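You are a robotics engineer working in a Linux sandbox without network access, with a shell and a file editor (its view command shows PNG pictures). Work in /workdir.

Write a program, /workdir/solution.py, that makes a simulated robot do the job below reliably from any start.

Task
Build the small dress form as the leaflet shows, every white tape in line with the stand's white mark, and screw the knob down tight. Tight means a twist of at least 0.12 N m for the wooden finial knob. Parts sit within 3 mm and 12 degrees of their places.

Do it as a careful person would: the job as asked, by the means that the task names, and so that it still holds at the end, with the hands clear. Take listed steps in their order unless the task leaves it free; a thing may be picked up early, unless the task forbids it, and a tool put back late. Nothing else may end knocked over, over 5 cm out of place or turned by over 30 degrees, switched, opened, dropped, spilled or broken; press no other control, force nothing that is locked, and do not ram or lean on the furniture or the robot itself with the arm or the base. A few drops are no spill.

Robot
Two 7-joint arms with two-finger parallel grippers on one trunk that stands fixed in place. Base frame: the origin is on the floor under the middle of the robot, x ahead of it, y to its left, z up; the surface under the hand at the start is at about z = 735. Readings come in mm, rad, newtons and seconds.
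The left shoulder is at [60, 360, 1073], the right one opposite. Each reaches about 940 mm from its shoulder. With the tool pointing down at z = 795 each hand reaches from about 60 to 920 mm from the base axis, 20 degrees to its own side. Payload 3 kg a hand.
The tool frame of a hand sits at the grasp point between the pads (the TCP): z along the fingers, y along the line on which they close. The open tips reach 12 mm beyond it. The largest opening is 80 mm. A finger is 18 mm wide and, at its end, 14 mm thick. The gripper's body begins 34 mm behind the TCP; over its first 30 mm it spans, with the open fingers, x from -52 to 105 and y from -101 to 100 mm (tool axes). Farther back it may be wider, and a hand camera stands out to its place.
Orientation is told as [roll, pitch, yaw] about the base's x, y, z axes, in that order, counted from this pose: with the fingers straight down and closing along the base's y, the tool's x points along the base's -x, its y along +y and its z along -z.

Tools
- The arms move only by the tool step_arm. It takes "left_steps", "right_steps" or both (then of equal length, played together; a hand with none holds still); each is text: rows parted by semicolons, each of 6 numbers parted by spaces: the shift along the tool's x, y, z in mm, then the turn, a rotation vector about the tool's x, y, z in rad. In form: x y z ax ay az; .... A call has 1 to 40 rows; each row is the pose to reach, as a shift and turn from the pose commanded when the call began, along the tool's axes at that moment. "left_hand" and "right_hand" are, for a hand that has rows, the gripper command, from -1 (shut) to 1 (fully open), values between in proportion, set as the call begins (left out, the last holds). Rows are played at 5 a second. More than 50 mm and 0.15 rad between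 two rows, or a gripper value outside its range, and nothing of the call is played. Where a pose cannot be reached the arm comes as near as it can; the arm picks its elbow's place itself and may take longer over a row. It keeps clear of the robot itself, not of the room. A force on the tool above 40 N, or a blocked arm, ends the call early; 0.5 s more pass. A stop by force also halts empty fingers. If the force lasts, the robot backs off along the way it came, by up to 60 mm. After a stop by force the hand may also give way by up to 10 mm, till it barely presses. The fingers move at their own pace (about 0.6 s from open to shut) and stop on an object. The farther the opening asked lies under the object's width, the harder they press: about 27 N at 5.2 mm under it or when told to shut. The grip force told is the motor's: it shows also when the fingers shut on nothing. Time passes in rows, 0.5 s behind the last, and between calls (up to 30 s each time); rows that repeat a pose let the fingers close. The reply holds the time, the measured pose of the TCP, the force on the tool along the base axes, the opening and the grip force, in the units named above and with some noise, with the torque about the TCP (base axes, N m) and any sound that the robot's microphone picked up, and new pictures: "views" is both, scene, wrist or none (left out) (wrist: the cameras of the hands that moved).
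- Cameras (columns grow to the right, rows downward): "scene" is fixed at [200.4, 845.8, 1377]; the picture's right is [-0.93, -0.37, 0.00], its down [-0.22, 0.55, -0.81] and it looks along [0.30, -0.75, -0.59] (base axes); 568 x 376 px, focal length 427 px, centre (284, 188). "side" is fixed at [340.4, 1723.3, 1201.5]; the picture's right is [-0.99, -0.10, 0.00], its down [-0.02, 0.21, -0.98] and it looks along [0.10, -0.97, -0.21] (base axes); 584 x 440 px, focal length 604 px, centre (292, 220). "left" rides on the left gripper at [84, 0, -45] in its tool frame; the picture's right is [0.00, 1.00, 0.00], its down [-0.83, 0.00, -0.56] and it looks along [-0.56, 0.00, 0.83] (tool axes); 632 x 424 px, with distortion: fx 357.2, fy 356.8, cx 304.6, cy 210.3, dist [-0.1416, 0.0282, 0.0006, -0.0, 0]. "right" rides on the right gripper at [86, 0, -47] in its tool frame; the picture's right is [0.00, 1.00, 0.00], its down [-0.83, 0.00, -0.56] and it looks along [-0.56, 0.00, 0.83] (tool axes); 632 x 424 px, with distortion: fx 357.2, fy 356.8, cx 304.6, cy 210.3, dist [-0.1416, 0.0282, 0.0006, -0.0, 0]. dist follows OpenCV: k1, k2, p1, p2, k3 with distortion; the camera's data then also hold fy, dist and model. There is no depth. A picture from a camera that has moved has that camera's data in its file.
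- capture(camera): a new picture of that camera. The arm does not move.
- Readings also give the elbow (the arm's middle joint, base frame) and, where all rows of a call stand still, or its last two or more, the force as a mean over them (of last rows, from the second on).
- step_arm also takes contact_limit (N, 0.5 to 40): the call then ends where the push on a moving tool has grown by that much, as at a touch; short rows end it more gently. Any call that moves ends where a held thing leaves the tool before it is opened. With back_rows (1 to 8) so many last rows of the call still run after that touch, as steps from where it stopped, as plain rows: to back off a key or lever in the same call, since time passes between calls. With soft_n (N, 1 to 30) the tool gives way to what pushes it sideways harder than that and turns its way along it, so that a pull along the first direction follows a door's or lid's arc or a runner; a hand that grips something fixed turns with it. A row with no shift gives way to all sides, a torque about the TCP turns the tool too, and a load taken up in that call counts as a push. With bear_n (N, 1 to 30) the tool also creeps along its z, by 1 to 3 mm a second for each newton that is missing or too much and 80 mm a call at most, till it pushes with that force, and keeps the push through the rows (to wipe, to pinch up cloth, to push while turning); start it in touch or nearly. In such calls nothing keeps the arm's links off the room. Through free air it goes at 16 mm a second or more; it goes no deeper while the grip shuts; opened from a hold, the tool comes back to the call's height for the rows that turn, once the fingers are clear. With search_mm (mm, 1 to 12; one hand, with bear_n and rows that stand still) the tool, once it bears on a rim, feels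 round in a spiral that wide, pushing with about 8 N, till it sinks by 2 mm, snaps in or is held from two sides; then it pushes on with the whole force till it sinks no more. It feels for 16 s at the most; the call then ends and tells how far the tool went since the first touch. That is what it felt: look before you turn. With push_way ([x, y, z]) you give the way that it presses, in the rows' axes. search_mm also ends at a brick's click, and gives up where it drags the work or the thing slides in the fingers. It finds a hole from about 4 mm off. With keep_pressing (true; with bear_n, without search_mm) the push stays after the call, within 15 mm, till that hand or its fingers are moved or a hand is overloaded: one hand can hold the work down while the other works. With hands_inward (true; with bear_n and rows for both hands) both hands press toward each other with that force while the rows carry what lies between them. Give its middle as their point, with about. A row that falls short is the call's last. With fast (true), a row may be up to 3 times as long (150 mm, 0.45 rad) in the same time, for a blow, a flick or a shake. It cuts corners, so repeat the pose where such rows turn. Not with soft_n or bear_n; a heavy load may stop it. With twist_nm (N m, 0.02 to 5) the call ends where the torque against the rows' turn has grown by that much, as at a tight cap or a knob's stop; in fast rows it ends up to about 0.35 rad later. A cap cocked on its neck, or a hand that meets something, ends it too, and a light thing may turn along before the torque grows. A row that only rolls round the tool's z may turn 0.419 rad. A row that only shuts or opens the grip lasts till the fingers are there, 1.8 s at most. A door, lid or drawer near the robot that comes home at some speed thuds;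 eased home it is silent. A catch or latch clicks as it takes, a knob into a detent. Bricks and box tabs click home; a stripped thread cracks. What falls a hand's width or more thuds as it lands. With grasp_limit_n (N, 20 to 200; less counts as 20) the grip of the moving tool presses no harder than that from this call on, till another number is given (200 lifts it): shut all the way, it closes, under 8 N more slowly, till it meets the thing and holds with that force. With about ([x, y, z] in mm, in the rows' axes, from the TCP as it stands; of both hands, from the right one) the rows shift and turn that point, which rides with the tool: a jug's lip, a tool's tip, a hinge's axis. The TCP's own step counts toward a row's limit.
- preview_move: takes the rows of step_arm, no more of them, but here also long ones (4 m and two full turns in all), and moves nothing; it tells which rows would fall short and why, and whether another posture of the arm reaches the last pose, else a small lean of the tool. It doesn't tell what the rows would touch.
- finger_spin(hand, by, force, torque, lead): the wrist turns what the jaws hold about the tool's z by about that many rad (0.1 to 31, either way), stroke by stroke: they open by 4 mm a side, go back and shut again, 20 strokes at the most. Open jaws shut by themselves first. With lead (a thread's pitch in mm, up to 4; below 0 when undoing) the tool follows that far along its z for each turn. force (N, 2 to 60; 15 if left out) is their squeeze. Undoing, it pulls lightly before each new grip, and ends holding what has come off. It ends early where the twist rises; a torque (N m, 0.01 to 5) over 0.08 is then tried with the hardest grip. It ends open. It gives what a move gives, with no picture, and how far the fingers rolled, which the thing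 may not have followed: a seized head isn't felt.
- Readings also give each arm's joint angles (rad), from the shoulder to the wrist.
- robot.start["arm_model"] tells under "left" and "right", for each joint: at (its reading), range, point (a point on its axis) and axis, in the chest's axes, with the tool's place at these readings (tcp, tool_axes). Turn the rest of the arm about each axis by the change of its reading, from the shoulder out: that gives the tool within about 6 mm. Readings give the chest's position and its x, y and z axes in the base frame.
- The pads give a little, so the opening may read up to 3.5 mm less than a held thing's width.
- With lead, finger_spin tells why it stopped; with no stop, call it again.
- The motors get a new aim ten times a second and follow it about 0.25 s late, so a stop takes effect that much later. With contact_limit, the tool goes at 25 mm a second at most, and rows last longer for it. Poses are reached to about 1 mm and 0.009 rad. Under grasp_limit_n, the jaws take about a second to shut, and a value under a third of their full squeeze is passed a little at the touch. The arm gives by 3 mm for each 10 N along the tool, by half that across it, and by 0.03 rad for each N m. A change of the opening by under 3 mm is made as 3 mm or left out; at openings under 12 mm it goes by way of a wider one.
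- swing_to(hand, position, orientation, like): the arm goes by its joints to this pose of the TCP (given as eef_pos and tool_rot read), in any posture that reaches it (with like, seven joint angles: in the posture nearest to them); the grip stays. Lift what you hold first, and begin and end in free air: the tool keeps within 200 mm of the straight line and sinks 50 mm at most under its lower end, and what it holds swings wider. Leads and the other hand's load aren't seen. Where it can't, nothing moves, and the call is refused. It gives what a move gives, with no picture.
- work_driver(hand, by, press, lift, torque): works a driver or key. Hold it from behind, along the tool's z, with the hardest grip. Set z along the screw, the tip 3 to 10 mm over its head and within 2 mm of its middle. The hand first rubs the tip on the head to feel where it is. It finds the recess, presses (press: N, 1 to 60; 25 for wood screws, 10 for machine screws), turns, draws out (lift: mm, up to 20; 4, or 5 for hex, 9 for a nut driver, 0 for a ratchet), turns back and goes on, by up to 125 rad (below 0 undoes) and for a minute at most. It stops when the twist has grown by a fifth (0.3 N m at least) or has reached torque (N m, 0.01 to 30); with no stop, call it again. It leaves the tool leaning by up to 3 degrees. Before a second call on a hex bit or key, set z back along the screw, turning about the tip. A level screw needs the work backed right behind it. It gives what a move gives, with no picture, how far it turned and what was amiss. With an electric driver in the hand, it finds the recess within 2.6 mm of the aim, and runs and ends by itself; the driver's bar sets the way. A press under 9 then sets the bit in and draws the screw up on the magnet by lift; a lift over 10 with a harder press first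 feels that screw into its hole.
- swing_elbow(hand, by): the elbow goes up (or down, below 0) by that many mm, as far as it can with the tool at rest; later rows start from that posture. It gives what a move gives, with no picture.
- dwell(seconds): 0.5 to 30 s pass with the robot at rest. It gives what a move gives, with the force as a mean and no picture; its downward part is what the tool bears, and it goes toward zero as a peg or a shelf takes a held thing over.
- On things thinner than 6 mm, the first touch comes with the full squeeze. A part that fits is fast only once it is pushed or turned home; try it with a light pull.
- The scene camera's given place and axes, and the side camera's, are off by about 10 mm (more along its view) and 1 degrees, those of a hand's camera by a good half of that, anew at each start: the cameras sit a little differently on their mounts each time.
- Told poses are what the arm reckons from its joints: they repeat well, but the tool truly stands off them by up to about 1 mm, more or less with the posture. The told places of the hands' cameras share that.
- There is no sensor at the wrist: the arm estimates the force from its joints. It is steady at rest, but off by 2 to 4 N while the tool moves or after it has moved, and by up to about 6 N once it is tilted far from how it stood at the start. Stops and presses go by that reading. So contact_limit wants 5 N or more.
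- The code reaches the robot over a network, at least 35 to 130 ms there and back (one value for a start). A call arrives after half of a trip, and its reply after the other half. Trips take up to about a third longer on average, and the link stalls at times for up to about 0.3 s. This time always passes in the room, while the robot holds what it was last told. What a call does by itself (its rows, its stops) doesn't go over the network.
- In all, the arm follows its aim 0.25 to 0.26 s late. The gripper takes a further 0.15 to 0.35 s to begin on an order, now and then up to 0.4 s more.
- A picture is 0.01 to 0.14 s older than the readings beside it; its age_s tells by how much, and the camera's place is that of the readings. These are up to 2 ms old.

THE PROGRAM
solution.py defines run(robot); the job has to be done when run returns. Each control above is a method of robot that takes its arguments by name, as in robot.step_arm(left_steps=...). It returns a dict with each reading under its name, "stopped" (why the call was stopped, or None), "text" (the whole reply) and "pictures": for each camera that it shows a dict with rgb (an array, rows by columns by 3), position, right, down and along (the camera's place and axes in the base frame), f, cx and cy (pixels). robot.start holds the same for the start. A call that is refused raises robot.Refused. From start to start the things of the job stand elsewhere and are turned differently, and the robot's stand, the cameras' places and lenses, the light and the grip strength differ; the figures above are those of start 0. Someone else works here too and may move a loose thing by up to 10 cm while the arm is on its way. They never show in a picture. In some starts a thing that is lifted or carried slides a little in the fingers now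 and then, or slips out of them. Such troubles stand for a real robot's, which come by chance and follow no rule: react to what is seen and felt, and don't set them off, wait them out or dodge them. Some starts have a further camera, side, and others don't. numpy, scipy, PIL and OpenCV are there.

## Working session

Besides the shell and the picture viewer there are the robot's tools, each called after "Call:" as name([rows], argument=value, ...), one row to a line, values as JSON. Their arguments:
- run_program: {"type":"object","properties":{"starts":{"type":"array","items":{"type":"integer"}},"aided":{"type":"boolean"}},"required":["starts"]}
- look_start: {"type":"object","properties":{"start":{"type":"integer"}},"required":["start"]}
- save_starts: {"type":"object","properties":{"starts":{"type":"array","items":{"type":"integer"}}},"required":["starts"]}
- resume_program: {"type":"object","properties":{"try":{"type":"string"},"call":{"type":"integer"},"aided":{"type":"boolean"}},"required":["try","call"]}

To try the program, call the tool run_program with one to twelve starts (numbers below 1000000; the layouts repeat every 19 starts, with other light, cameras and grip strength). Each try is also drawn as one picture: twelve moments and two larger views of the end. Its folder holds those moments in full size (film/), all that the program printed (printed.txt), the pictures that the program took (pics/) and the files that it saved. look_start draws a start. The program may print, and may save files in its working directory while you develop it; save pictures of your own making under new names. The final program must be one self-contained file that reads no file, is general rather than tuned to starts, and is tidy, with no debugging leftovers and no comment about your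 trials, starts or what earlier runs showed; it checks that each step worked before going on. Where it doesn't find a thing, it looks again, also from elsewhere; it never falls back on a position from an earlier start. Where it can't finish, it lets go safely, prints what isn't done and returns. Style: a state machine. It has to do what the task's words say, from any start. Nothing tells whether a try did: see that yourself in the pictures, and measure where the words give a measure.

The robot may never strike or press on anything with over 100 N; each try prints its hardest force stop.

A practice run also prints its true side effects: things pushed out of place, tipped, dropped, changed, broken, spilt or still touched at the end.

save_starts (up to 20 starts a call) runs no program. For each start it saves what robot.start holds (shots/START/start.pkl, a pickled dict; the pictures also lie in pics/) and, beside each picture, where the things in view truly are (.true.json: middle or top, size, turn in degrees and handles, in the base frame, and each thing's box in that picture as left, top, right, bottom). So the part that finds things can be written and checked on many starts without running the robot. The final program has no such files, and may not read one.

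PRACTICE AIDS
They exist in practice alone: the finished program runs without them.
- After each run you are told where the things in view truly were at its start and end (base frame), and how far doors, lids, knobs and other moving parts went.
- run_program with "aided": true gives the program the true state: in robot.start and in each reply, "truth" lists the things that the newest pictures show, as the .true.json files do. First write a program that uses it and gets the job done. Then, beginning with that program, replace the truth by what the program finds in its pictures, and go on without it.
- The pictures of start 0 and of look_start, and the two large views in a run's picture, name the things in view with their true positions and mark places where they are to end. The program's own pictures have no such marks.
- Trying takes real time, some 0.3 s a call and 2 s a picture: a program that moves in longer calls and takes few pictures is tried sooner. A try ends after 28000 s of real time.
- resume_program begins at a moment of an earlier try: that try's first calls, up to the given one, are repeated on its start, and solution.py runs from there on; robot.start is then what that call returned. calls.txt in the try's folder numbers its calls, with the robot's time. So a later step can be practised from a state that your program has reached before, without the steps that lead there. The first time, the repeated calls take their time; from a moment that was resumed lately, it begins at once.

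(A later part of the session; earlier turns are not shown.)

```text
go right [ 478.8 -328.2 1130.1] err [-0.83 -0.24  0.26] [ 0.0032  0.0001 -0.0034] F [-0.5, -0.5, -1.4] T [-0.02, 0.01, -0.24] w 80.0 stop None t 33.3 q [-0.024, -0.148, 0.15, 2.04, -0.099, 1.681, 0.094] []
go right [ 540.5  -74.3 1090. ] err [-0.78 -0.66  0.7 ] [-0.0016  0.0012 -0.0071] F [-2.1, 0.1, 1.5] T [-0.01, -0.14, -0.04] w 80.0 stop None t 35.2 q [0.15, 0.021, 0.389, 1.993, -0.01, 1.131, 1.161] []
go right [ 540.5  -74.3 1040. ] err [ 0.22 -0.16  0.2 ] [ 0.      0.     -0.0021] F [-1.8, 0.7, 0.7] T [0.01, 0.0, -0.08] w 80.0 stop None t 36.3 q [0.155, 0.068, 0.387, 2.072, -0.031, 1.005, 1.171] []
go right [ 537.7  -42.3 1040. ] err [ 0.42 -0.68  0.  ] [-0.0042  0.0014 -0.0014] F [0.2, 0.6, 0.6] T [-0.06, 0.2, 0.04] w 80.0 stop None t 39.1 q [0.141, 0.119, 0.457, 2.016, -0.065, 1.025, -0.154] []
go right [ 505.7  -39.5 1040. ] err [-0.26 -0.98 -0.2 ] [ 0.0001 -0.0036 -0.0037] F [-1.4, -0.4, -0.4] T [0.02, -0.11, -0.09] w 80.0 stop None t 42.0 q [0.108, 0.037, 0.518, 2.114, -0.023, 0.993, -1.538] []
go right [ 520.  -60. 1090.] err [-0.1 -0.5  0.8] [ 0.0021  0.0007 -0.0034] F [0.1, -0.3, 0.1] T [0.03, 0.01, -0.23] w 80.0 stop None t 44.8 q [0.099, -0.012, 0.475, 2.032, 0.009, 1.121, -0.211] []
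go right [ 420 -350 1130] err [-0.6 -0.8  0.3] [-0.001 -0.003 -0.   ] F [-0.5, -0.2, 0.6] T [0.06, 0.17, -0.19] w 80.0 stop None t 47.0 q [-0.204, -0.646, 0.192, 2.515, 0.12, 1.26, -0.086] []
time: 48.5
left_eef_pos: [420.7, 349.4, 1130.1]
left_tool_rot: [-0.004, -0.003, -0.001]
left_wrist_force: [4.6, -4.0, 1.3]
left_wrist_torque: [0.18, 0.53, 0.08]
left_width: 80.0
left_gripper_force: 0.1
left_joint angles: [-0.037, -0.628, 0.054, 2.513, 0.038, 1.253, -0.007]
left_elbow: [-59.2, 351.1, 1377.0]
right_eef_pos: [450.1, -300.0, 1099.7]
right_tool_rot: [0.0, 0.0, 0.506]
right_wrist_force: [-2.1, 0.2, 0.4]
right_wrist_torque: [0.07, -0.13, 0.17]
right_width: 80.0
right_gripper_force: 0.1
right_joint angles: [-0.557, -0.614, 0.62, 2.475, 0.367, 1.211, -0.668]
right_elbow: [-22.9, -252.0, 1370.1]
chest position: [-0.0, -0.1, 1073.1]
chest axes: [[1.0, 0.0001, 0.0], [-0.0001, 1.0, 0.0], [0.0, 0.0, 1.0]]

start 3: the program ran to its end; ended at 52 s after 38 calls; force stops 0; side effects: none; picture: runs/005_start3/film.png
truly, at the start (base frame, mm): iron dress form stand middle [472.0, 73.0, 869.0], turned -166.0 degrees; turned column middle [403.0, 434.0, 761.0], turned -24.0 degrees; purple felt slice middle [274.0, -266.0, 751.0], turned 6.0 degrees; blue felt slice middle [523.0, 433.0, 751.0], turned 57.0 degrees; teal felt slice middle [391.0, -212.0, 751.0], turned 4.0 degrees; green felt slice middle [563.0, 282.0, 751.0], turned 27.0 degrees; yellow felt slice middle [381.0, -133.0, 751.0], turned 2.0 degrees; orange felt slice middle [302.0, 168.0, 751.0], turned -57.0 degrees; red felt slice middle [304.0, 360.0, 751.0], turned 157.0 degrees; pink felt slice middle [554.0, -121.0, 752.0], turned 22.0 degrees; cream felt neck middle [447.0,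 -433.0, 749.0], turned -68.0 degrees; brass neck cap middle [292.0, 54.0, 746.0], turned -155.0 degrees; wooden finial knob middle [348.0, 59.0, 756.0], turned -143.0 degrees; dress form leaflet middle [748.0, 162.0, 868.0], turned -93.0 degrees; dress form project board middle [423.0, 1.0, 738.0], turned -90.0 degrees
truly, at the end (base frame, mm): iron dress form stand middle [472.0, 73.0, 869.0], turned -166.0 degrees; turned column middle [403.0, 434.0, 761.0], turned -24.0 degrees; purple felt slice middle [274.0, -266.0, 751.0], turned 6.0 degrees; blue felt slice middle [523.0, 433.0, 751.0], turned 57.0 degrees; teal felt slice middle [391.0, -212.0, 751.0], turned 4.0 degrees; green felt slice middle [563.0, 282.0, 751.0], turned 27.0 degrees; yellow felt slice middle [381.0, -133.0, 751.0], turned 2.0 degrees; orange felt slice middle [302.0, 168.0, 751.0], turned -57.0 degrees; red felt slice middle [304.0, 360.0, 751.0], turned 157.0 degrees; pink felt slice middle [554.0, -121.0, 752.0], turned 22.0 degrees; cream felt neck middle [447.0, -433.0, 749.0], turned -68.0 degrees; brass neck cap middle [292.0, 54.0, 746.0], turned -155.0 degrees; wooden finial knob middle [348.0, 59.0, 756.0], turned -143.0 degrees
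.5] err [-0.43 -0.6  -0.49] [-0.0018  0.0001 -0.0042] F [1.5, 0.3, -0.2] T [-0.07, 0.28, 0.05] w 80.0 stop None t 31.4 q [0.309, 0.73, 0.12, 0.808, 0.093, 1.993, 0.44] []
go right [ 658.8 -328.2 1130.1] err [-0.83  0.16 -0.24] [-0.0013 -0.0019 -0.0014] F [2.0, 0.0, 0.2] T [0.01, 0.18, 0.04] w 80.0 stop None t 33.6 q [0.108, 0.454, -0.003, 1.248, -0.136, 1.871, 0.056] []
go right [ 478.8 -328.2 1130.1] err [-0.23  0.06  0.16] [-0.0013 -0.0039 -0.0014] F [1.9, 0.5, -0.3] T [-0.18, 0.31, 0.06] w 80.0 stop None t 35.4 q [0.12, -0.147, 0.016, 2.04, -0.117, 1.681, 0.113] []
go right [ 492.5   58.7 1090. ] err [-0.28  0.74 -0.4 ] [-0.0025  0.0017 -0.0021] F [0.9, -0.5, 0.3] T [0.08, 0.03, -0.03] w 80.0 stop None t 37.9 q [0.426, 0.162, 0.368, 1.824, -0.063, 1.169, 1.426] []
go right [ 492.5   58.7 1040. ] err [0.12 0.34 0.  ] [0.0006 0.0008 0.0019] F [1.6, 0.1, 0.5] T [-0.01, 0.12, 0.03] w 80.0 stop None t 39.1 q [0.428, 0.202, 0.361, 1.904, -0.08, 1.049, 1.433] []
go right [ 489.7   90.7 1040. ] err [-0.18 -0.08 -0.3 ] [-0.0035  0.0035 -0.0024] F [1.7, -0.8, -0.4] T [0.13, 0.09, -0.17] w 80.0 stop None t 41.9 q [0.354, 0.284, 0.501, 1.813, -0.154, 1.086, 0.126] []
go right [ 457.7   93.5 1040. ] err [ 0.14 -0.28 -0.4 ] [0.0016 0.0011 0.0013] F [1.9, -0.6, 1.0] T [0.06, 0.24, -0.04] w 80.0 stop None t 44.7 q [0.222, 0.243, 0.674, 1.901, -0.171, 1.058, -1.216] []
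go right [ 472.   73. 1090.] err [-0.1 -0.3  0.3] [-0.0028  0.     -0.0054] F [0.2, -0.3, -1.9] T [0.14, 0.06, -0.06] w 80.0 stop None t 47.4 q [0.305, 0.157, 0.534, 1.843, -0.089, 1.164, 0.091] []
go right [ 420 -350 1130] err [-1.1 -0.2  0. ] [-0.003  0.002 -0.003] F [0.8, 1.6, -0.9] T [-0.25, 0.05, -0.08] w 80.0 stop None t 50.1 q [-0.058, -0.63, 0.073, 2.513, 0.042, 1.26, -0.007] []
time: 51.7
left_eef_pos: [420.8, 349.5, 1130.0]
left_tool_rot: [-0.002, 0.0, 0.0]
left_wrist_force: [-1.0, 1.0, -0.9]
left_wrist_torque: [-0.16, -0.14, -0.16]
left_width: 80.0
left_gripper_force: 0.1
left_joint angles: [-0.11, -0.628, 0.117, 2.51, 0.073, 1.257, -0.037]
left_elbow: [-57.9, 336.9, 1376.9]
right_eef_pos: [449.9, -299.5, 1100.4]
right_tool_rot: [-0.002, 0.004, 0.499]
right_wrist_force: [0.1, -0.6, 0.8]
right_wrist_torque: [0.06, -0.03, 0.1]
right_width: 80.0
right_gripper_force: 0.1
right_joint angles: [-0.456, -0.578, 0.536, 2.477, 0.302, 1.194, -0.607]
right_elbow: [-23.0, -272.0, 1376.0]
chest position: [-0.2, 0.1, 1073.1]
chest axes: [[1.0, 0.0001, 0.0001], [-0.0001, 1.0, -0.0001], [-0.0001, 0.0001, 1.0]]

start 4: the program ran to its end; ended at 49 s after 38 calls; force stops 0; side effects: none; picture: runs/005_start4/film.png
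truly, at the start (base frame, mm): iron dress form stand middle [474.0, -13.0, 869.0], turned 81.0 degrees; turned column middle [318.0, 65.0, 761.0], turned 138.0 degrees; purple felt slice middle [498.0, -156.0, 751.0], turned -95.0 degrees; blue felt slice middle [535.0, 394.0, 751.0], turned 75.0 degrees; teal felt slice middle [350.0, -153.0, 751.0], turned -6.0 degrees; green felt slice middle [602.0, 142.0, 751.0], turned 96.0 degrees; yellow felt slice middle [428.0, -467.0, 749.0], turned -60.0 degrees; orange felt slice middle [441.0, 197.0, 751.0], turned -15.0 degrees; red felt slice middle [307.0, 209.0, 751.0], turned -75.0 degrees; pink felt slice middle [627.0, -283.0, 752.0], turned 23.0 degrees; cream felt neck middle [291.0, -80.0, 748.0], turned 24.0 degrees; brass neck cap middle [449.0, 114.0, 746.0], turned 167.0 degrees; wooden finial knob middle [427.0, -142.0, 756.0], turned 136.0 degrees; dress form leaflet middle [830.0, 95.0, 868.0], turned -83.0 degrees; dress form project board middle [475.0, -10.0, 738.0], turned -90.0 degrees
truly, at the end (base frame, mm): iron dress form stand middle [474.0, -13.0, 869.0], turned 81.0 degrees; turned column middle [318.0, 65.0, 761.0], turned 138.0 degrees; purple felt slice middle [498.0, -156.0, 751.0], turned -95.0 degrees; blue felt slice middle [535.0, 394.0, 751.0], turned 75.0 degrees; teal felt slice middle [350.0, -153.0, 751.0], turned -6.0 degrees; green felt slice middle [602.0, 142.0, 751.0], turned 96.0 degrees; yellow felt slice middle [428.0, -467.0, 749.0], turned -60.0 degrees; orange felt slice middle [441.0, 197.0, 751.0], turned -15.0 degrees; red felt slice middle [307.0, 209.0, 751.0], turned -75.0 degrees; pink felt slice middle [627.0, -283.0, 752.0], turned 23.0 degrees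; cream felt neck middle [291.0, -80.0, 748.0], turned 24.0 degrees; brass neck cap middle [449.0, 114.0, 746.0], turned 167.0 degrees; wooden finial knob middle [427.0, -142.0, 756.0], turned 136.0 degrees
 err [-0.23  0.3   0.01] [ 0.0018  0.0001 -0.0008] F [1.0, 1.4, -1.1] T [-0.05, 0.05, 0.11] w 80.0 stop None t 29.8 q [0.232, 0.737, 0.276, 0.812, 0.005, 1.988, 0.475] []
go right [ 658.8 -328.2 1130.1] err [ 0.07 -0.54  0.76] [-0.0004 -0.0019  0.0022] F [2.0, 2.3, 1.2] T [-0.11, 0.22, -0.02] w 80.0 stop None t 31.9 q [-0.003, 0.461, 0.148, 1.239, -0.19, 1.88, 0.087] []
go right [ 478.8 -328.2 1130.1] err [-0.73 -0.44 -0.24] [-0.0004 -0.0019  0.0022] F [0.5, 1.6, -0.6] T [-0.08, 0.12, -0.02] w 80.0 stop None t 33.7 q [-0.028, -0.148, 0.154, 2.044, -0.103, 1.677, 0.093] []
go right [ 494.5  -27.3 1090. ] err [-0.58  0.54  0.1 ] [-0.0016  0.0011 -0.0021] F [0.2, 1.7, -1.6] T [-0.07, -0.05, -0.09] w 80.0 stop None t 35.7 q [0.182, -0.017, 0.469, 2.037, 0.009, 1.121, 1.26] []
go right [ 494.5  -27.3 1040. ] err [-0.28  0.04  0.3 ] [0.0028 0.0005 0.0019] F [0.3, 0.2, 0.1] T [0.04, 0.01, -0.04] w 80.0 stop None t 36.9 q [0.187, 0.031, 0.469, 2.117, -0.014, 0.995, 1.272] []
go right [ 491.7    4.7 1040. ] err [ 0.12 -0.28  0.4 ] [0.0014 0.0014 0.0016] F [2.0, 0.3, 1.0] T [0.05, 0.35, -0.12] w 80.0 stop None t 39.7 q [0.19, 0.093, 0.524, 2.049, -0.052, 1.012, -0.049] []
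go right [ 459.7    7.5 1040. ] err [-1.16 -0.18  0.3 ] [ 0.0011 -0.0016  0.0013] F [1.4, 1.3, -2.0] T [0.09, 0.17, -0.13] w 80.0 stop None t 42.5 q [0.175, 0.017, 0.572, 2.135, -0.012, 0.991, -1.431] []
go right [ 474.  -13. 1090.] err [-0.9 -0.5 -0.2] [ 0.      0.     -0.0014] F [0.3, 1.2, 0.8] T [0.09, 0.14, 0.0] w 80.0 stop None t 45.1 q [0.15, -0.045, 0.541, 2.066, 0.026, 1.114, -0.106] []
go right [ 420 -350 1130] err [-0.5 -0.6  0.4] [0.    0.    0.003] F [0.7, 0.6, 0.3] T [-0.05, 0.11, -0.1] w 80.0 stop None t 47.3 q [-0.215, -0.644, 0.202, 2.51, 0.126, 1.267, -0.094] []
time: 48.9
left_eef_pos: [420.4, 349.7, 1129.7]
left_tool_rot: [0.002, 0.005, -0.005]
left_wrist_force: [0.7, -1.0, -0.1]
left_wrist_torque: [0.05, -0.11, 0.08]
left_width: 80.0
left_gripper_force: 0.0
left_joint angles: [-0.035, -0.623, 0.054, 2.508, 0.031, 1.26, -0.007]
left_elbow: [-56.9, 351.1, 1378.1]
right_eef_pos: [450.1, -300.1, 1100.3]
right_tool_rot: [-0.003, 0.0, 0.501]
right_wrist_force: [0.7, 1.0, -0.6]
right_wrist_torque: [-0.01, 0.07, -0.1]
right_width: 80.0
right_gripper_force: 0.1
right_joint angles: [-0.565, -0.621, 0.627, 2.477, 0.37, 1.213, -0.668]
right_elbow: [-22.7, -249.9, 1369.0]
chest position: [0.1, -0.0, 1073.0]
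chest axes: [[1.0, 0.0001, 0.0001], [-0.0001, 1.0, 0.0001], [-0.0001, -0.0001, 1.0]]

start 5: the program ran to its end; ended at 53 s after 38 calls; force stops 0; side effects: none; picture: runs/005_start5/film.png
truly, at the start (base frame, mm): iron dress form stand middle [471.0, 108.0, 869.0], turned 75.0 degrees; turned column middle [298.0, 151.0, 761.0], turned 15.0 degrees; purple felt slice middle [405.0, -205.0, 751.0], turned 114.0 degrees; blue felt slice middle [548.0, 428.0, 751.0], turned 142.0 degrees; teal felt slice middle [273.0, -259.0, 751.0], turned 68.0 degrees; green felt slice middle [547.0, 318.0, 751.0], turned 123.0 degrees; yellow felt slice middle [448.0, -93.0, 751.0], turned 67.0 degrees; orange felt slice middle [390.0, 284.0, 751.0], turned 6.0 degrees; red felt slice middle [268.0, 267.0, 751.0], turned -75.0 degrees; pink felt slice middle [639.0, -372.0, 746.0], turned 110.0 degrees; cream felt neck middle [274.0, 88.0, 749.0], turned 83.0 degrees; brass neck cap middle [276.0, 387.0, 746.0], turned -76.0 degrees; wooden finial knob middle [261.0, -66.0, 756.0], turned -70.0 degrees; dress form leaflet middle [756.0, 168.0, 868.0], turned -89.0 degrees; dress form project board middle [425.0, 22.0, 738.0], turned -90.0 degrees
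truly, at the end (base frame, mm): iron dress form stand middle [471.0, 108.0, 869.0], turned 75.0 degrees; turned column middle [298.0, 151.0, 761.0], turned 15.0 degrees; purple felt slice middle [405.0, -205.0, 751.0], turned 114.0 degrees; blue felt slice middle [548.0, 428.0, 751.0], turned 142.0 degrees; teal felt slice middle [273.0, -259.0, 751.0], turned 68.0 degrees; green felt slice middle [547.0, 318.0, 751.0], turned 123.0 degrees; yellow felt slice middle [448.0, -93.0, 751.0], turned 67.0 degrees; orange felt slice middle [390.0, 284.0, 751.0], turned 6.0 degrees; red felt slice middle [268.0, 267.0, 751.0], turned -75.0 degrees; pink felt slice middle [639.0, -372.0, 746.0], turned 110.0 degrees; cream felt neck middle [274.0, 88.0, 749.0], turned 83.0 degrees; brass neck cap middle [276.0, 387.0, 746.0], turned -76.0 degrees; wooden finial knob middle [261.0, -66.0, 756.0], turned -70.0 degrees
 1129.5] err [ 0.07 -0.3  -0.19] [ 0.      0.0001 -0.003 ] F [-1.2, -1.9, -0.3] T [0.11, -0.19, -0.1] w 79.9 stop None t 31.0 q [0.305, 0.73, 0.124, 0.808, 0.093, 1.991, 0.44] []
go right [ 658.8 -328.2 1130.1] err [-1.03 -0.24  0.66] [ 0.0014 -0.0019 -0.0046] F [-0.1, 0.2, 0.3] T [0.04, -0.05, 0.06] w 79.9 stop None t 33.1 q [0.103, 0.452, 0.0, 1.246, -0.134, 1.871, 0.058] []
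go right [ 478.8 -328.2 1130.1] err [-0.53  0.26  0.16] [ 0.0014 -0.0039 -0.0026] F [0.5, 0.3, 0.6] T [0.09, 0.05, -0.05] w 79.9 stop None t 35.0 q [0.115, -0.148, 0.019, 2.044, -0.113, 1.679, 0.112] []
go right [ 491.5   93.7 1090. ] err [ 0.22 -1.26  0.5 ] [ 0.0034  0.0013 -0.0031] F [-0.7, -1.2, 0.4] T [-0.07, -0.01, -0.07] w 79.9 stop None t 38.4 q [0.471, 0.237, 0.372, 1.728, -0.089, 1.194, 1.48] []
go right [ 491.5   93.7 1040. ] err [0.52 0.04 0.1 ] [ 0.0017  0.0025 -0.0031] F [0.9, -2.6, 0.5] T [0.07, 0.08, -0.08] w 79.9 stop None t 40.3 q [0.478, 0.279, 0.365, 1.801, -0.108, 1.082, 1.494] []
go right [ 488.7  125.7 1040. ] err [0.22 0.22 0.5 ] [ 0.0014 -0.0014 -0.0014] F [0.1, -2.4, 0.4] T [0.23, -0.15, -0.13] w 79.9 stop None t 43.1 q [0.387, 0.37, 0.527, 1.705, -0.206, 1.119, 0.194] []
go right [ 456.7  128.5 1040. ] err [ 0.14  0.32 -0.1 ] [-0.0033 -0.0023  0.0013] F [1.1, -1.9, 0.7] T [0.19, 0.1, -0.15] w 79.9 stop None t 45.9 q [0.237, 0.353, 0.733, 1.784, -0.265, 1.107, -1.124] []
go right [ 471.  108. 1090.] err [0.3 0.2 0. ] [ 0.0035 -0.0007  0.0016] F [-1.4, -0.3, -1.5] T [-0.01, -0.2, -0.15] w 79.9 stop None t 48.6 q [0.346, 0.248, 0.557, 1.74, -0.138, 1.19, 0.152] []
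go right [ 420 -350 1130] err [-1.1  0.2  0.2] [ 0.005 -0.003 -0.005] F [1.0, 0.5, -0.2] T [-0.09, 0.21, -0.08] w 79.9 stop None t 51.4 q [-0.054, -0.635, 0.066, 2.517, 0.047, 1.255, -0.01] []
time: 52.9
left_eef_pos: [420.2, 349.8, 1130.1]
left_tool_rot: [0.002, 0.003, 0.002]
left_wrist_force: [0.4, -1.5, -0.1]
left_wrist_torque: [-0.03, 0.24, 0.0]
left_width: 79.9
left_gripper_force: 0.1
left_joint angles: [-0.035, -0.625, 0.054, 2.508, 0.031, 1.262, 0.0]
left_elbow: [-58.1, 350.8, 1378.1]
right_eef_pos: [450.4, -299.6, 1100.1]
right_tool_rot: [0.0, 0.005, 0.503]
right_wrist_force: [-0.1, -2.0, 1.0]
right_wrist_torque: [0.06, -0.14, 0.01]
right_width: 79.9
right_gripper_force: 0.1
right_joint angles: [-0.452, -0.574, 0.534, 2.475, 0.3, 1.194, -0.609]
right_elbow: [-23.0, -273.2, 1376.8]
chest position: [0.0, -0.0, 1073.0]
chest axes: [[1.0, 0.0001, 0.0], [-0.0001, 1.0, 0.0001], [0.0, -0.0001, 1.0]]

start 6: the program ran to its end; ended at 49 s after 38 calls; force stops 0; side effects: none; picture: runs/005_start6/film.png
truly, at the start (base frame, mm): iron dress form stand middle [573.0, -58.0, 869.0], turned -90.0 degrees; turned column middle [471.0, -125.0, 761.0], turned 36.0 degrees; purple felt slice middle [476.0, -413.0, 751.0], turned 171.0 degrees; blue felt slice middle [524.0, 364.0, 751.0], turned 15.0 degrees; teal felt slice middle [413.0, -45.0, 751.0], turned 172.0 degrees; green felt slice middle [633.0, 99.0, 751.0], turned 137.0 degrees; yellow felt slice middle [448.0, -506.0, 750.0], turned -131.0 degrees; orange felt slice middle [460.0, 108.0, 751.0], turned 36.0 degrees; red felt slice middle [402.0, 290.0, 751.0], turned -39.0 degrees; pink felt slice middle [622.0, -423.0, 752.0], turned -58.0 degrees; cream felt neck middle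 [362.0, -160.0, 749.0], turned 156.0 degrees; brass neck cap middle [574.0, -160.0, 746.0], turned 55.0 degrees; wooden finial knob middle [377.0, -372.0, 756.0], turned 8.0 degrees; dress form project board middle [528.0, -58.0, 738.0], turned -90.0 degrees; dress form leaflet middle [868.0, 93.0, 868.0], turned -83.0 degrees
truly, at the end (base frame, mm): iron dress form stand middle [573.0, -58.0, 869.0], turned -90.0 degrees; turned column middle [471.0, -125.0, 761.0], turned 36.0 degrees; purple felt slice middle [476.0, -413.0, 751.0], turned 171.0 degrees; blue felt slice middle [524.0, 364.0, 751.0], turned 15.0 degrees; teal felt slice middle [413.0, -45.0, 751.0], turned 172.0 degrees; green felt slice middle [633.0, 99.0, 751.0], turned 137.0 degrees; yellow felt slice middle [448.0, -506.0, 750.0], turned -131.0 degrees; orange felt slice middle [460.0, 108.0, 751.0], turned 36.0 degrees; red felt slice middle [402.0, 290.0, 751.0], turned -39.0 degrees; pink felt slice middle [622.0, -423.0, 752.0], turned -58.0 degrees; cream felt neck middle [362.0, -160.0, 749.0], turned 156.0 degrees; brass neck cap middle [574.0, -160.0, 746.0], turned 55.0 degrees; wooden finial knob middle [377.0, -372.0, 756.0], turned 8.0 degrees; dress form project board middle [528.0, -58.0, 738.0], turned -90.0 degrees
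 [-0.53 -0.6  -0.79] [0.     0.0011 0.    ] F [-1.3, -1.9, 0.4] T [0.26, -0.15, -0.09] w 80.0 stop None t 29.1 q [0.248, 0.735, 0.241, 0.813, 0.023, 1.99, 0.464] []
go right [ 658.8 -328.2 1130.1] err [-0.33 -0.74 -0.44] [-0.0013  0.0041 -0.0034] F [0.0, -0.6, -0.2] T [0.15, -0.04, -0.06] w 80.0 stop None t 31.3 q [0.021, 0.463, 0.113, 1.237, -0.178, 1.881, 0.084] []
go right [ 478.8 -328.2 1130.1] err [-0.33 -0.74 -0.54] [-0.0013  0.0021 -0.0034] F [1.1, -1.7, 0.3] T [0.13, 0.05, -0.13] w 80.0 stop None t 33.3 q [0.007, -0.145, 0.122, 2.039, -0.106, 1.682, 0.099] []
go right [ 593.5  -72.3 1090. ] err [ 0.02 -0.76 -0.3 ] [-0.0016  0.0048 -0.0021] F [-0.7, -2.5, 0.1] T [0.22, -0.08, 0.05] w 80.0 stop None t 35.5 q [0.208, 0.173, 0.305, 1.806, -0.054, 1.176, 1.143] []
go right [ 593.5  -72.3 1040. ] err [ 0.22 -0.66 -0.5 ] [0.0001 0.0036 0.0019] F [0.5, -2.5, 0.2] T [0.24, 0.11, 0.06] w 80.0 stop None t 36.6 q [0.211, 0.211, 0.3, 1.888, -0.068, 1.054, 1.148] []
go right [ 590.7  -40.3 1040. ] err [ 0.32 -0.28 -0.1 ] [-0.0014 -0.0014 -0.0004] F [-0.5, -2.0, -1.0] T [0.3, -0.02, -0.04] w 80.0 stop None t 39.5 q [0.14, 0.264, 0.438, 1.833, -0.127, 1.072, -0.161] []
go right [ 558.7  -37.5 1040. ] err [ 0.04 -1.08 -0.7 ] [-0.0005 -0.0028 -0.0037] F [0.0, -1.7, -0.7] T [0.22, 0.07, 0.03] w 80.0 stop None t 42.5 q [0.017, 0.194, 0.586, 1.943, -0.126, 1.038, -1.518] []
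go right [ 573.  -58. 1090.] err [-0.2  0.1  0. ] [ 0.0028 -0.0028 -0.0034] F [-0.4, -1.3, -0.8] T [0.26, -0.03, 0.01] w 80.0 stop None t 45.1 q [0.094, 0.14, 0.461, 1.859, -0.068, 1.154, -0.204] []
go right [ 420 -350 1130] err [-0.5 -0.7 -0.3] [ 0.006 -0.    -0.002] F [0.8, 0.9, -0.7] T [0.03, 0.12, 0.02] w 80.0 stop None t 47.4 q [-0.202, -0.641, 0.188, 2.512, 0.124, 1.265, -0.087] []
time: 48.9
left_eef_pos: [420.3, 349.9, 1129.7]
left_tool_rot: [0.002, -0.002, -0.004]
left_wrist_force: [0.7, 1.1, -1.3]
left_wrist_torque: [-0.03, -0.1, 0.11]
left_width: 80.0
left_gripper_force: 0.1
left_joint angles: [-0.021, -0.628, 0.042, 2.513, 0.024, 1.255, 0.0]
left_elbow: [-59.2, 354.1, 1377.2]
right_eef_pos: [450.0, -299.8, 1099.9]
right_tool_rot: [-0.002, 0.0, 0.504]
right_wrist_force: [-0.6, -3.2, -0.3]
right_wrist_torque: [0.42, -0.04, -0.01]
right_width: 80.0
right_gripper_force: 0.1
right_joint angles: [-0.555, -0.618, 0.62, 2.477, 0.367, 1.21, -0.668]
right_elbow: [-24.0, -252.0, 1370.2]
chest position: [0.0, 0.1, 1072.9]
chest axes: [[1.0, 0.0001, -0.0001], [-0.0001, 1.0, 0.0], [0.0001, 0.0, 1.0]]

start 7: the program ran to its end; ended at 52 s after 38 calls; force stops 0; side effects: none; picture: runs/005_start7/film.png
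truly, at the start (base frame, mm): iron dress form stand middle [613.0, -28.0, 869.0], turned -179.0 degrees; turned column middle [423.0, -112.0, 761.0], turned 146.0 degrees; purple felt slice middle [621.0, -318.0, 751.0], turned 101.0 degrees; blue felt slice middle [594.0, 223.0, 751.0], turned -43.0 degrees; teal felt slice middle [463.0, -329.0, 751.0], turned -120.0 degrees; green felt slice middle [643.0, 80.0, 751.0], turned 76.0 degrees; yellow felt slice middle [491.0, -199.0, 751.0], turned 12.0 degrees; orange felt slice middle [461.0, 268.0, 751.0], turned 46.0 degrees; red felt slice middle [424.0, 16.0, 751.0], turned 46.0 degrees; pink felt slice middle [707.0, -220.0, 752.0], turned -164.0 degrees; cream felt neck middle [557.0, -469.0, 749.0], turned 111.0 degrees; brass neck cap middle [404.0, 138.0, 746.0], turned 106.0 degrees; wooden finial knob middle [501.0, -75.0, 756.0], turned 39.0 degrees; dress form project board middle [582.0, -101.0, 738.0], turned -90.0 degrees
truly, at the end (base frame, mm): iron dress form stand middle [613.0, -28.0, 869.0], turned -179.0 degrees; turned column middle [423.0, -112.0, 761.0], turned 146.0 degrees; purple felt slice middle [621.0, -318.0, 751.0], turned 101.0 degrees; blue felt slice middle [594.0, 223.0, 751.0], turned -43.0 degrees; teal felt slice middle [463.0, -329.0, 751.0], turned -120.0 degrees; green felt slice middle [643.0, 80.0, 751.0], turned 76.0 degrees; yellow felt slice middle [491.0, -199.0, 751.0], turned 12.0 degrees; orange felt slice middle [461.0, 268.0, 751.0], turned 46.0 degrees; red felt slice middle [424.0, 16.0, 751.0], turned 46.0 degrees; pink felt slice middle [707.0, -220.0, 752.0], turned -164.0 degrees; cream felt neck middle [557.0, -469.0, 749.0], turned 111.0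 degrees; brass neck cap middle [404.0, 138.0, 746.0], turned 106.0 degrees; wooden finial knob middle [501.0, -75.0, 756.0], turned 39.0 degrees; dress form project board middle [582.0, -101.0, 738.0], turned -90.0 degrees
90.  1129.5] err [0.77 0.3  0.01] [0.     0.0001 0.    ] F [0.5, 0.3, 0.5] T [0.08, -0.11, -0.15] w 79.9 stop None t 31.6 q [0.265, 0.747, 0.213, 0.785, 0.037, 2.0, 0.459] []
go right [ 658.8 -328.2 1130.1] err [ 0.37 -0.04  0.16] [0.0032 0.0021 0.0006] F [0.3, 1.1, -1.0] T [-0.18, -0.18, -0.11] w 79.9 stop None t 34.4 q [0.04, 0.463, 0.087, 1.234, -0.166, 1.881, 0.073] []
go right [ 478.8 -328.2 1130.1] err [-0.43 -0.34  0.46] [-0.0004 -0.0019 -0.0018] F [0.2, 1.4, 0.3] T [-0.24, -0.18, -0.16] w 79.9 stop None t 36.3 q [0.031, -0.147, 0.098, 2.04, -0.108, 1.681, 0.103] []
go right [ 633.5  -42.3 1090. ] err [0.22 0.64 0.2 ] [-0.0021  0.0039  0.0039] F [0.0, -1.0, 0.3] T [-0.02, -0.05, -0.09] w 79.9 stop None t 38.5 q [0.288, 0.335, 0.257, 1.58, -0.089, 1.243, 1.168] []
go right [ 633.5  -42.3 1040. ] err [0.12 0.64 0.5 ] [-0.0005  0.0028 -0.0001] F [1.8, 0.3, 1.2] T [-0.14, 0.11, -0.28] w 79.9 stop None t 39.8 q [0.29, 0.363, 0.25, 1.669, -0.096, 1.124, 1.178] []
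go right [ 630.7  -10.3 1040. ] err [0.12 0.32 0.4 ] [-0.0014 -0.      0.0006] F [0.3, 0.3, 1.0] T [-0.12, -0.17, -0.21] w 79.9 stop None t 42.6 q [0.19, 0.429, 0.431, 1.6, -0.194, 1.154, -0.119] []
go right [ 598.7   -7.5 1040. ] err [-0.16 -0.08  0.3 ] [-0.0025 -0.0017 -0.0017] F [1.4, 0.9, 0.6] T [-0.15, -0.08, -0.06] w 79.9 stop None t 45.5 q [-0.016, 0.391, 0.684, 1.721, -0.274, 1.127, -1.429] []
go right [ 613.  -28. 1090.] err [ 0.4 -0.1  0.3] [ 0.0042  0.0014 -0.0054] F [-0.2, 0.3, -1.9] T [0.06, -0.27, -0.12] w 79.9 stop None t 48.2 q [0.117, 0.318, 0.489, 1.637, -0.152, 1.225, -0.143] []
go right [ 420 -350 1130] err [-0.5  0.   0.6] [ 0.002 -0.    -0.002] F [1.7, -0.1, -0.5] T [-0.04, 0.03, -0.16] w 79.9 stop None t 50.6 q [-0.19, -0.641, 0.18, 2.512, 0.115, 1.267, -0.077] []
time: 52.1
left_eef_pos: [419.5, 349.7, 1129.7]
left_tool_rot: [0.0, 0.0, 0.0]
left_wrist_force: [-0.9, -0.3, 1.0]
left_wrist_torque: [0.06, -0.21, -0.14]
left_width: 79.9
left_gripper_force: 0.1
left_joint angles: [-0.15, -0.635, 0.15, 2.512, 0.093, 1.26, -0.058]
left_elbow: [-58.9, 329.9, 1375.9]
right_eef_pos: [450.4, -299.4, 1099.3]
right_tool_rot: [0.0, 0.0, 0.499]
right_wrist_force: [1.0, -0.4, 2.0]
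right_wrist_torque: [-0.07, -0.22, 0.08]
right_width: 79.9
right_gripper_force: 0.0
right_joint angles: [-0.548, -0.611, 0.614, 2.477, 0.36, 1.208, -0.656]
right_elbow: [-23.0, -253.9, 1371.0]
chest position: [-0.0, 0.1, 1073.0]
chest axes: [[1.0, 0.0001, 0.0001], [-0.0001, 1.0, -0.0001], [-0.0001, 0.0001, 1.0]]

start 8: the program ran to its end; ended at 49 s after 38 calls; force stops 0; side effects: none; picture: runs/005_start8/film.png
truly, at the start (base frame, mm): iron dress form stand middle [464.0, -77.0, 869.0], turned -25.0 degrees; turned column middle [328.0, -163.0, 761.0], turned 102.0 degrees; purple felt slice middle [371.0, -358.0, 751.0], turned -152.0 degrees; blue felt slice middle [505.0, 296.0, 751.0], turned 15.0 degrees; teal felt slice middle [263.0, -210.0, 751.0], turned 96.0 degrees; green felt slice middle [492.0, 54.0, 751.0], turned 156.0 degrees; yellow felt slice middle [452.0, -499.0, 751.0], turned -3.0 degrees; orange felt slice middle [279.0, 74.0, 751.0], turned -46.0 degrees; red felt slice middle [295.0, 240.0, 751.0], turned -33.0 degrees; pink felt slice middle [563.0, -419.0, 752.0], turned 72.0 degrees; cream felt neck middle [579.0, -555.0, 749.0], turned 148.0 degrees; brass neck cap middle [445.0, -239.0, 746.0], turned 27.0 degrees; wooden finial knob middle [425.0, -182.0, 756.0], turned 32.0 degrees; dress form project board middle [436.0, -125.0, 738.0], turned -90.0 degrees; dress form leaflet middle [785.0, -12.0, 868.0], turned -88.0 degrees
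truly, at the end (base frame, mm): iron dress form stand middle [464.0, -77.0, 869.0], turned -25.0 degrees; turned column middle [328.0, -163.0, 761.0], turned 102.0 degrees; purple felt slice middle [371.0, -358.0, 751.0], turned -152.0 degrees; blue felt slice middle [505.0, 296.0, 751.0], turned 15.0 degrees; teal felt slice middle [263.0, -210.0, 751.0], turned 96.0 degrees; green felt slice middle [492.0, 54.0, 751.0], turned 156.0 degrees; yellow felt slice middle [452.0, -499.0, 751.0], turned -3.0 degrees; orange felt slice middle [279.0, 74.0, 751.0], turned -46.0 degrees; red felt slice middle [295.0, 240.0, 751.0], turned -33.0 degrees; pink felt slice middle [563.0, -419.0, 752.0], turned 72.0 degrees; cream felt neck middle [579.0, -555.0, 749.0], turned 148.0 degrees; brass neck cap middle [445.0, -239.0, 746.0], turned 27.0 degrees; wooden finial knob middle [425.0, -182.0, 756.0], turned 32.0 degrees; dress form project board middle [436.0, -125.0, 738.0], turned -90.0 degrees
3  0.1  -0.09] [-0.      0.0001  0.002 ] F [0.1, -1.2, 0.6] T [-0.04, 0.06, -0.02] w 79.9 stop None t 30.2 q [0.195, 0.745, 0.353, 0.81, -0.044, 1.99, 0.492] []
go right [ 658.8 -328.2 1130.1] err [-0.53 -0.44  0.16] [-0.0013 -0.0019 -0.0044] F [-1.1, -0.3, 1.0] T [-0.1, -0.12, -0.14] w 79.9 stop None t 32.4 q [-0.061, 0.463, 0.227, 1.243, -0.218, 1.883, 0.112] []
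go right [ 478.8 -328.2 1130.1] err [-0.23 -0.34 -0.34] [-0.0013 -0.0039 -0.0034] F [-1.8, -0.3, 0.9] T [0.02, -0.11, -0.04] w 79.9 stop None t 34.2 q [-0.103, -0.15, 0.225, 2.042, -0.096, 1.676, 0.089] []
go right [ 484.5  -91.3 1090. ] err [-0.88  0.44  0.1 ] [-0.0016  0.0048  0.0019] F [-1.2, -2.2, 2.7] T [0.08, -0.17, -0.1] w 79.9 stop None t 36.1 q [-0.031, -0.178, 0.569, 2.189, 0.108, 1.11, 1.091] []
go right [ 484.5  -91.3 1040. ] err [-0.48 -0.26 -0.6 ] [0.0011 0.0016 0.0019] F [-1.8, -1.7, 2.7] T [0.01, -0.3, -0.2] w 79.9 stop None t 37.2 q [-0.03, -0.12, 0.581, 2.271, 0.082, 0.972, 1.11] []
go right [ 481.7  -59.3 1040. ] err [-0.28 -0.48 -0.1 ] [-0.0035 -0.0035  0.0036] F [-1.5, -1.4, 2.1] T [0.04, -0.14, -0.08] w 79.9 stop None t 40.0 q [0.077, -0.065, 0.538, 2.22, 0.033, 0.977, -0.194] []
go right [ 449.7  -56.5 1040. ] err [-0.56 -0.38 -0.1 ] [-0.0007 -0.0042 -0.0017] F [-2.4, -2.1, 1.4] T [0.22, -0.29, 0.08] w 79.9 stop None t 42.8 q [0.188, -0.143, 0.464, 2.302, 0.073, 0.965, -1.574] []
go right [ 464.  -77. 1090.] err [-0.7 -0.3 -0.2] [-0.     -0.0057 -0.0014] F [-2.7, -1.4, 1.2] T [0.0, -0.07, -0.18] w 79.9 stop None t 45.4 q [0.021, -0.215, 0.562, 2.225, 0.124, 1.098, -0.269] []
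go right [ 420 -350 1130] err [-0.4 -0.6  0.5] [ 0.003 -0.    -0.002] F [-1.6, 1.4, -0.3] T [-0.15, 0.04, 0.03] w 79.9 stop None t 47.4 q [-0.251, -0.648, 0.23, 2.51, 0.148, 1.269, -0.11] []
time: 48.9
left_eef_pos: [420.2, 350.9, 1129.8]
left_tool_rot: [0.0, 0.002, -0.001]
left_wrist_force: [0.5, 0.7, -1.0]
left_wrist_torque: [-0.13, 0.08, -0.12]
left_width: 79.9
left_gripper_force: 0.0
left_joint angles: [0.035, -0.625, -0.007, 2.512, -0.005, 1.257, 0.03]
left_elbow: [-58.1, 364.8, 1376.9]
right_eef_pos: [450.2, -300.1, 1100.0]
right_tool_rot: [0.002, 0.0, 0.501]
right_wrist_force: [-1.7, -0.5, 3.3]
right_wrist_torque: [-0.14, -0.28, -0.08]
right_width: 79.9
right_gripper_force: 0.0
right_joint angles: [-0.588, -0.627, 0.644, 2.473, 0.386, 1.22, -0.681]
right_elbow: [-22.2, -244.9, 1367.8]
chest position: [0.1, 0.1, 1072.9]
chest axes: [[1.0, 0.0, -0.0001], [0.0, 1.0, -0.0001], [0.0001, 0.0001, 1.0]]

start 9: the program ran to its end; ended at 49 s after 38 calls; force stops 0; side effects: none; picture: runs/005_start9/film.png
truly, at the start (base frame, mm): iron dress form stand middle [470.0, 40.0, 869.0], turned -90.0 degrees; turned column middle [304.0, -15.0, 761.0], turned -158.0 degrees; purple felt slice middle [475.0, -188.0, 751.0], turned 64.0 degrees; blue felt slice middle [472.0, 401.0, 751.0], turned -74.0 degrees; teal felt slice middle [337.0, -323.0, 751.0], turned -33.0 degrees; green felt slice middle [543.0, 172.0, 751.0], turned -125.0 degrees; yellow felt slice middle [283.0, -224.0, 751.0], turned -134.0 degrees; orange felt slice middle [306.0, 258.0, 751.0], turned 84.0 degrees; red felt slice middle [303.0, 406.0, 751.0], turned -21.0 degrees; pink felt slice middle [595.0, -173.0, 752.0], turned -33.0 degrees; cream felt neck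 middle [299.0, 56.0, 749.0], turned -134.0 degrees; brass neck cap middle [388.0, 204.0, 746.0], turned 77.0 degrees; wooden finial knob middle [283.0, 109.0, 756.0], turned 127.0 degrees; dress form leaflet middle [723.0, 137.0, 868.0], turned -90.0 degrees; dress form project board middle [425.0, 40.0, 738.0], turned -90.0 degrees
truly, at the end (base frame, mm): iron dress form stand middle [470.0, 40.0, 869.0], turned -90.0 degrees; turned column middle [304.0, -15.0, 761.0], turned -158.0 degrees; purple felt slice middle [475.0, -188.0, 751.0], turned 64.0 degrees; blue felt slice middle [472.0, 401.0, 751.0], turned -74.0 degrees; teal felt slice middle [337.0, -323.0, 751.0], turned -33.0 degrees; green felt slice middle [543.0, 172.0, 751.0], turned -125.0 degrees; yellow felt slice middle [283.0, -224.0, 751.0], turned -134.0 degrees; orange felt slice middle [306.0, 258.0, 751.0], turned 84.0 degrees; red felt slice middle [303.0, 406.0, 751.0], turned -21.0 degrees; pink felt slice middle [595.0, -173.0, 752.0], turned -33.0 degrees; cream felt neck middle [299.0, 56.0, 749.0], turned -134.0 degrees; brass neck cap middle [388.0, 204.0, 746.0], turned 77.0 degrees; wooden finial knob middle [283.0, 109.0, 756.0], turned 127.0 degrees
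] err [-0.33 -0.1  -0.59] [-0.0018 -0.0039  0.0008] F [0.8, -1.2, 2.9] T [0.05, -0.09, -0.1] w 80.0 stop None t 29.5 q [0.291, 0.728, 0.159, 0.813, 0.068, 1.988, 0.445] []
go right [ 658.8 -328.2 1130.1] err [-0.83 -0.94 -0.04] [ 0.0014  0.0001 -0.0006] F [0.5, -0.4, 1.1] T [0.08, 0.02, -0.12] w 80.0 stop None t 31.7 q [0.079, 0.456, 0.033, 1.244, -0.148, 1.873, 0.061] []
go right [ 478.8 -328.2 1130.1] err [-0.23 -0.14  0.06] [ 0.0023 -0.0019  0.001 ] F [1.4, -0.2, 1.4] T [0.11, 0.05, -0.17] w 80.0 stop None t 33.6 q [0.082, -0.147, 0.051, 2.042, -0.112, 1.679, 0.105] []
go right [ 490.5   25.7 1090. ] err [-1.18  0.44 -0.3 ] [0.     0.     0.0019] F [-0.8, -2.4, -0.1] T [0.25, -0.13, -0.01] w 80.0 stop None t 36.0 q [0.347, 0.08, 0.396, 1.927, -0.035, 1.14, 1.365] []
go right [ 490.5   25.7 1040. ] err [ 0.02 -0.26 -0.5 ] [-0.0011 -0.0016 -0.0001] F [-0.5, -2.8, 1.6] T [0.31, -0.05, -0.03] w 80.0 stop None t 37.1 q [0.351, 0.127, 0.393, 2.002, -0.059, 1.023, 1.382] []
go right [ 487.7   57.7 1040. ] err [ 0.52 -0.28  0.3 ] [-0.0007  0.0035 -0.0014] F [-0.2, -1.5, 2.1] T [0.08, -0.17, -0.04] w 80.0 stop None t 40.0 q [0.302, 0.201, 0.499, 1.918, -0.108, 1.052, 0.063] []
go right [ 455.7   60.5 1040. ] err [-0.56 -0.58 -0.3 ] [0.     0.     0.0003] F [0.7, -1.2, -0.3] T [0.27, 0.0, -0.02] w 80.0 stop None t 42.8 q [0.213, 0.14, 0.625, 2.005, -0.096, 1.023, -1.299] []
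go right [ 470.   40. 1090.] err [-0.4  0.4  0. ] [ 0.0007  0.0007 -0.0054] F [0.0, -1.2, 1.6] T [0.04, 0.03, -0.02] w 80.0 stop None t 45.4 q [0.255, 0.07, 0.532, 1.944, -0.037, 1.138, 0.021] []
go right [ 420 -350 1130] err [-0.7 -0.4  0.2] [ 0.001 -0.003 -0.001] F [0.0, -0.7, 0.6] T [-0.06, -0.01, -0.05] w 80.0 stop None t 47.8 q [-0.077, -0.635, 0.086, 2.517, 0.056, 1.255, -0.023] []
time: 49.4
left_eef_pos: [419.9, 350.1, 1129.9]
left_tool_rot: [0.002, 0.002, -0.004]
left_wrist_force: [0.9, -0.3, -1.4]
left_wrist_torque: [0.07, 0.26, 0.02]
left_width: 80.0
left_gripper_force: 0.0
left_joint angles: [-0.105, -0.63, 0.112, 2.512, 0.066, 1.26, -0.04]
left_elbow: [-57.9, 338.1, 1377.0]
right_eef_pos: [450.4, -299.6, 1099.6]
right_tool_rot: [0.002, 0.005, 0.501]
right_wrist_force: [-0.6, -1.7, 0.2]
right_wrist_torque: [0.06, -0.15, 0.01]
right_width: 80.0
right_gripper_force: 0.1
right_joint angles: [-0.466, -0.579, 0.546, 2.475, 0.309, 1.197, -0.614]
right_elbow: [-21.9, -270.1, 1376.0]
chest position: [0.0, -0.0, 1073.0]
chest axes: [[1.0, 0.0, -0.0001], [0.0, 1.0, 0.0], [0.0001, 0.0, 1.0]]
```

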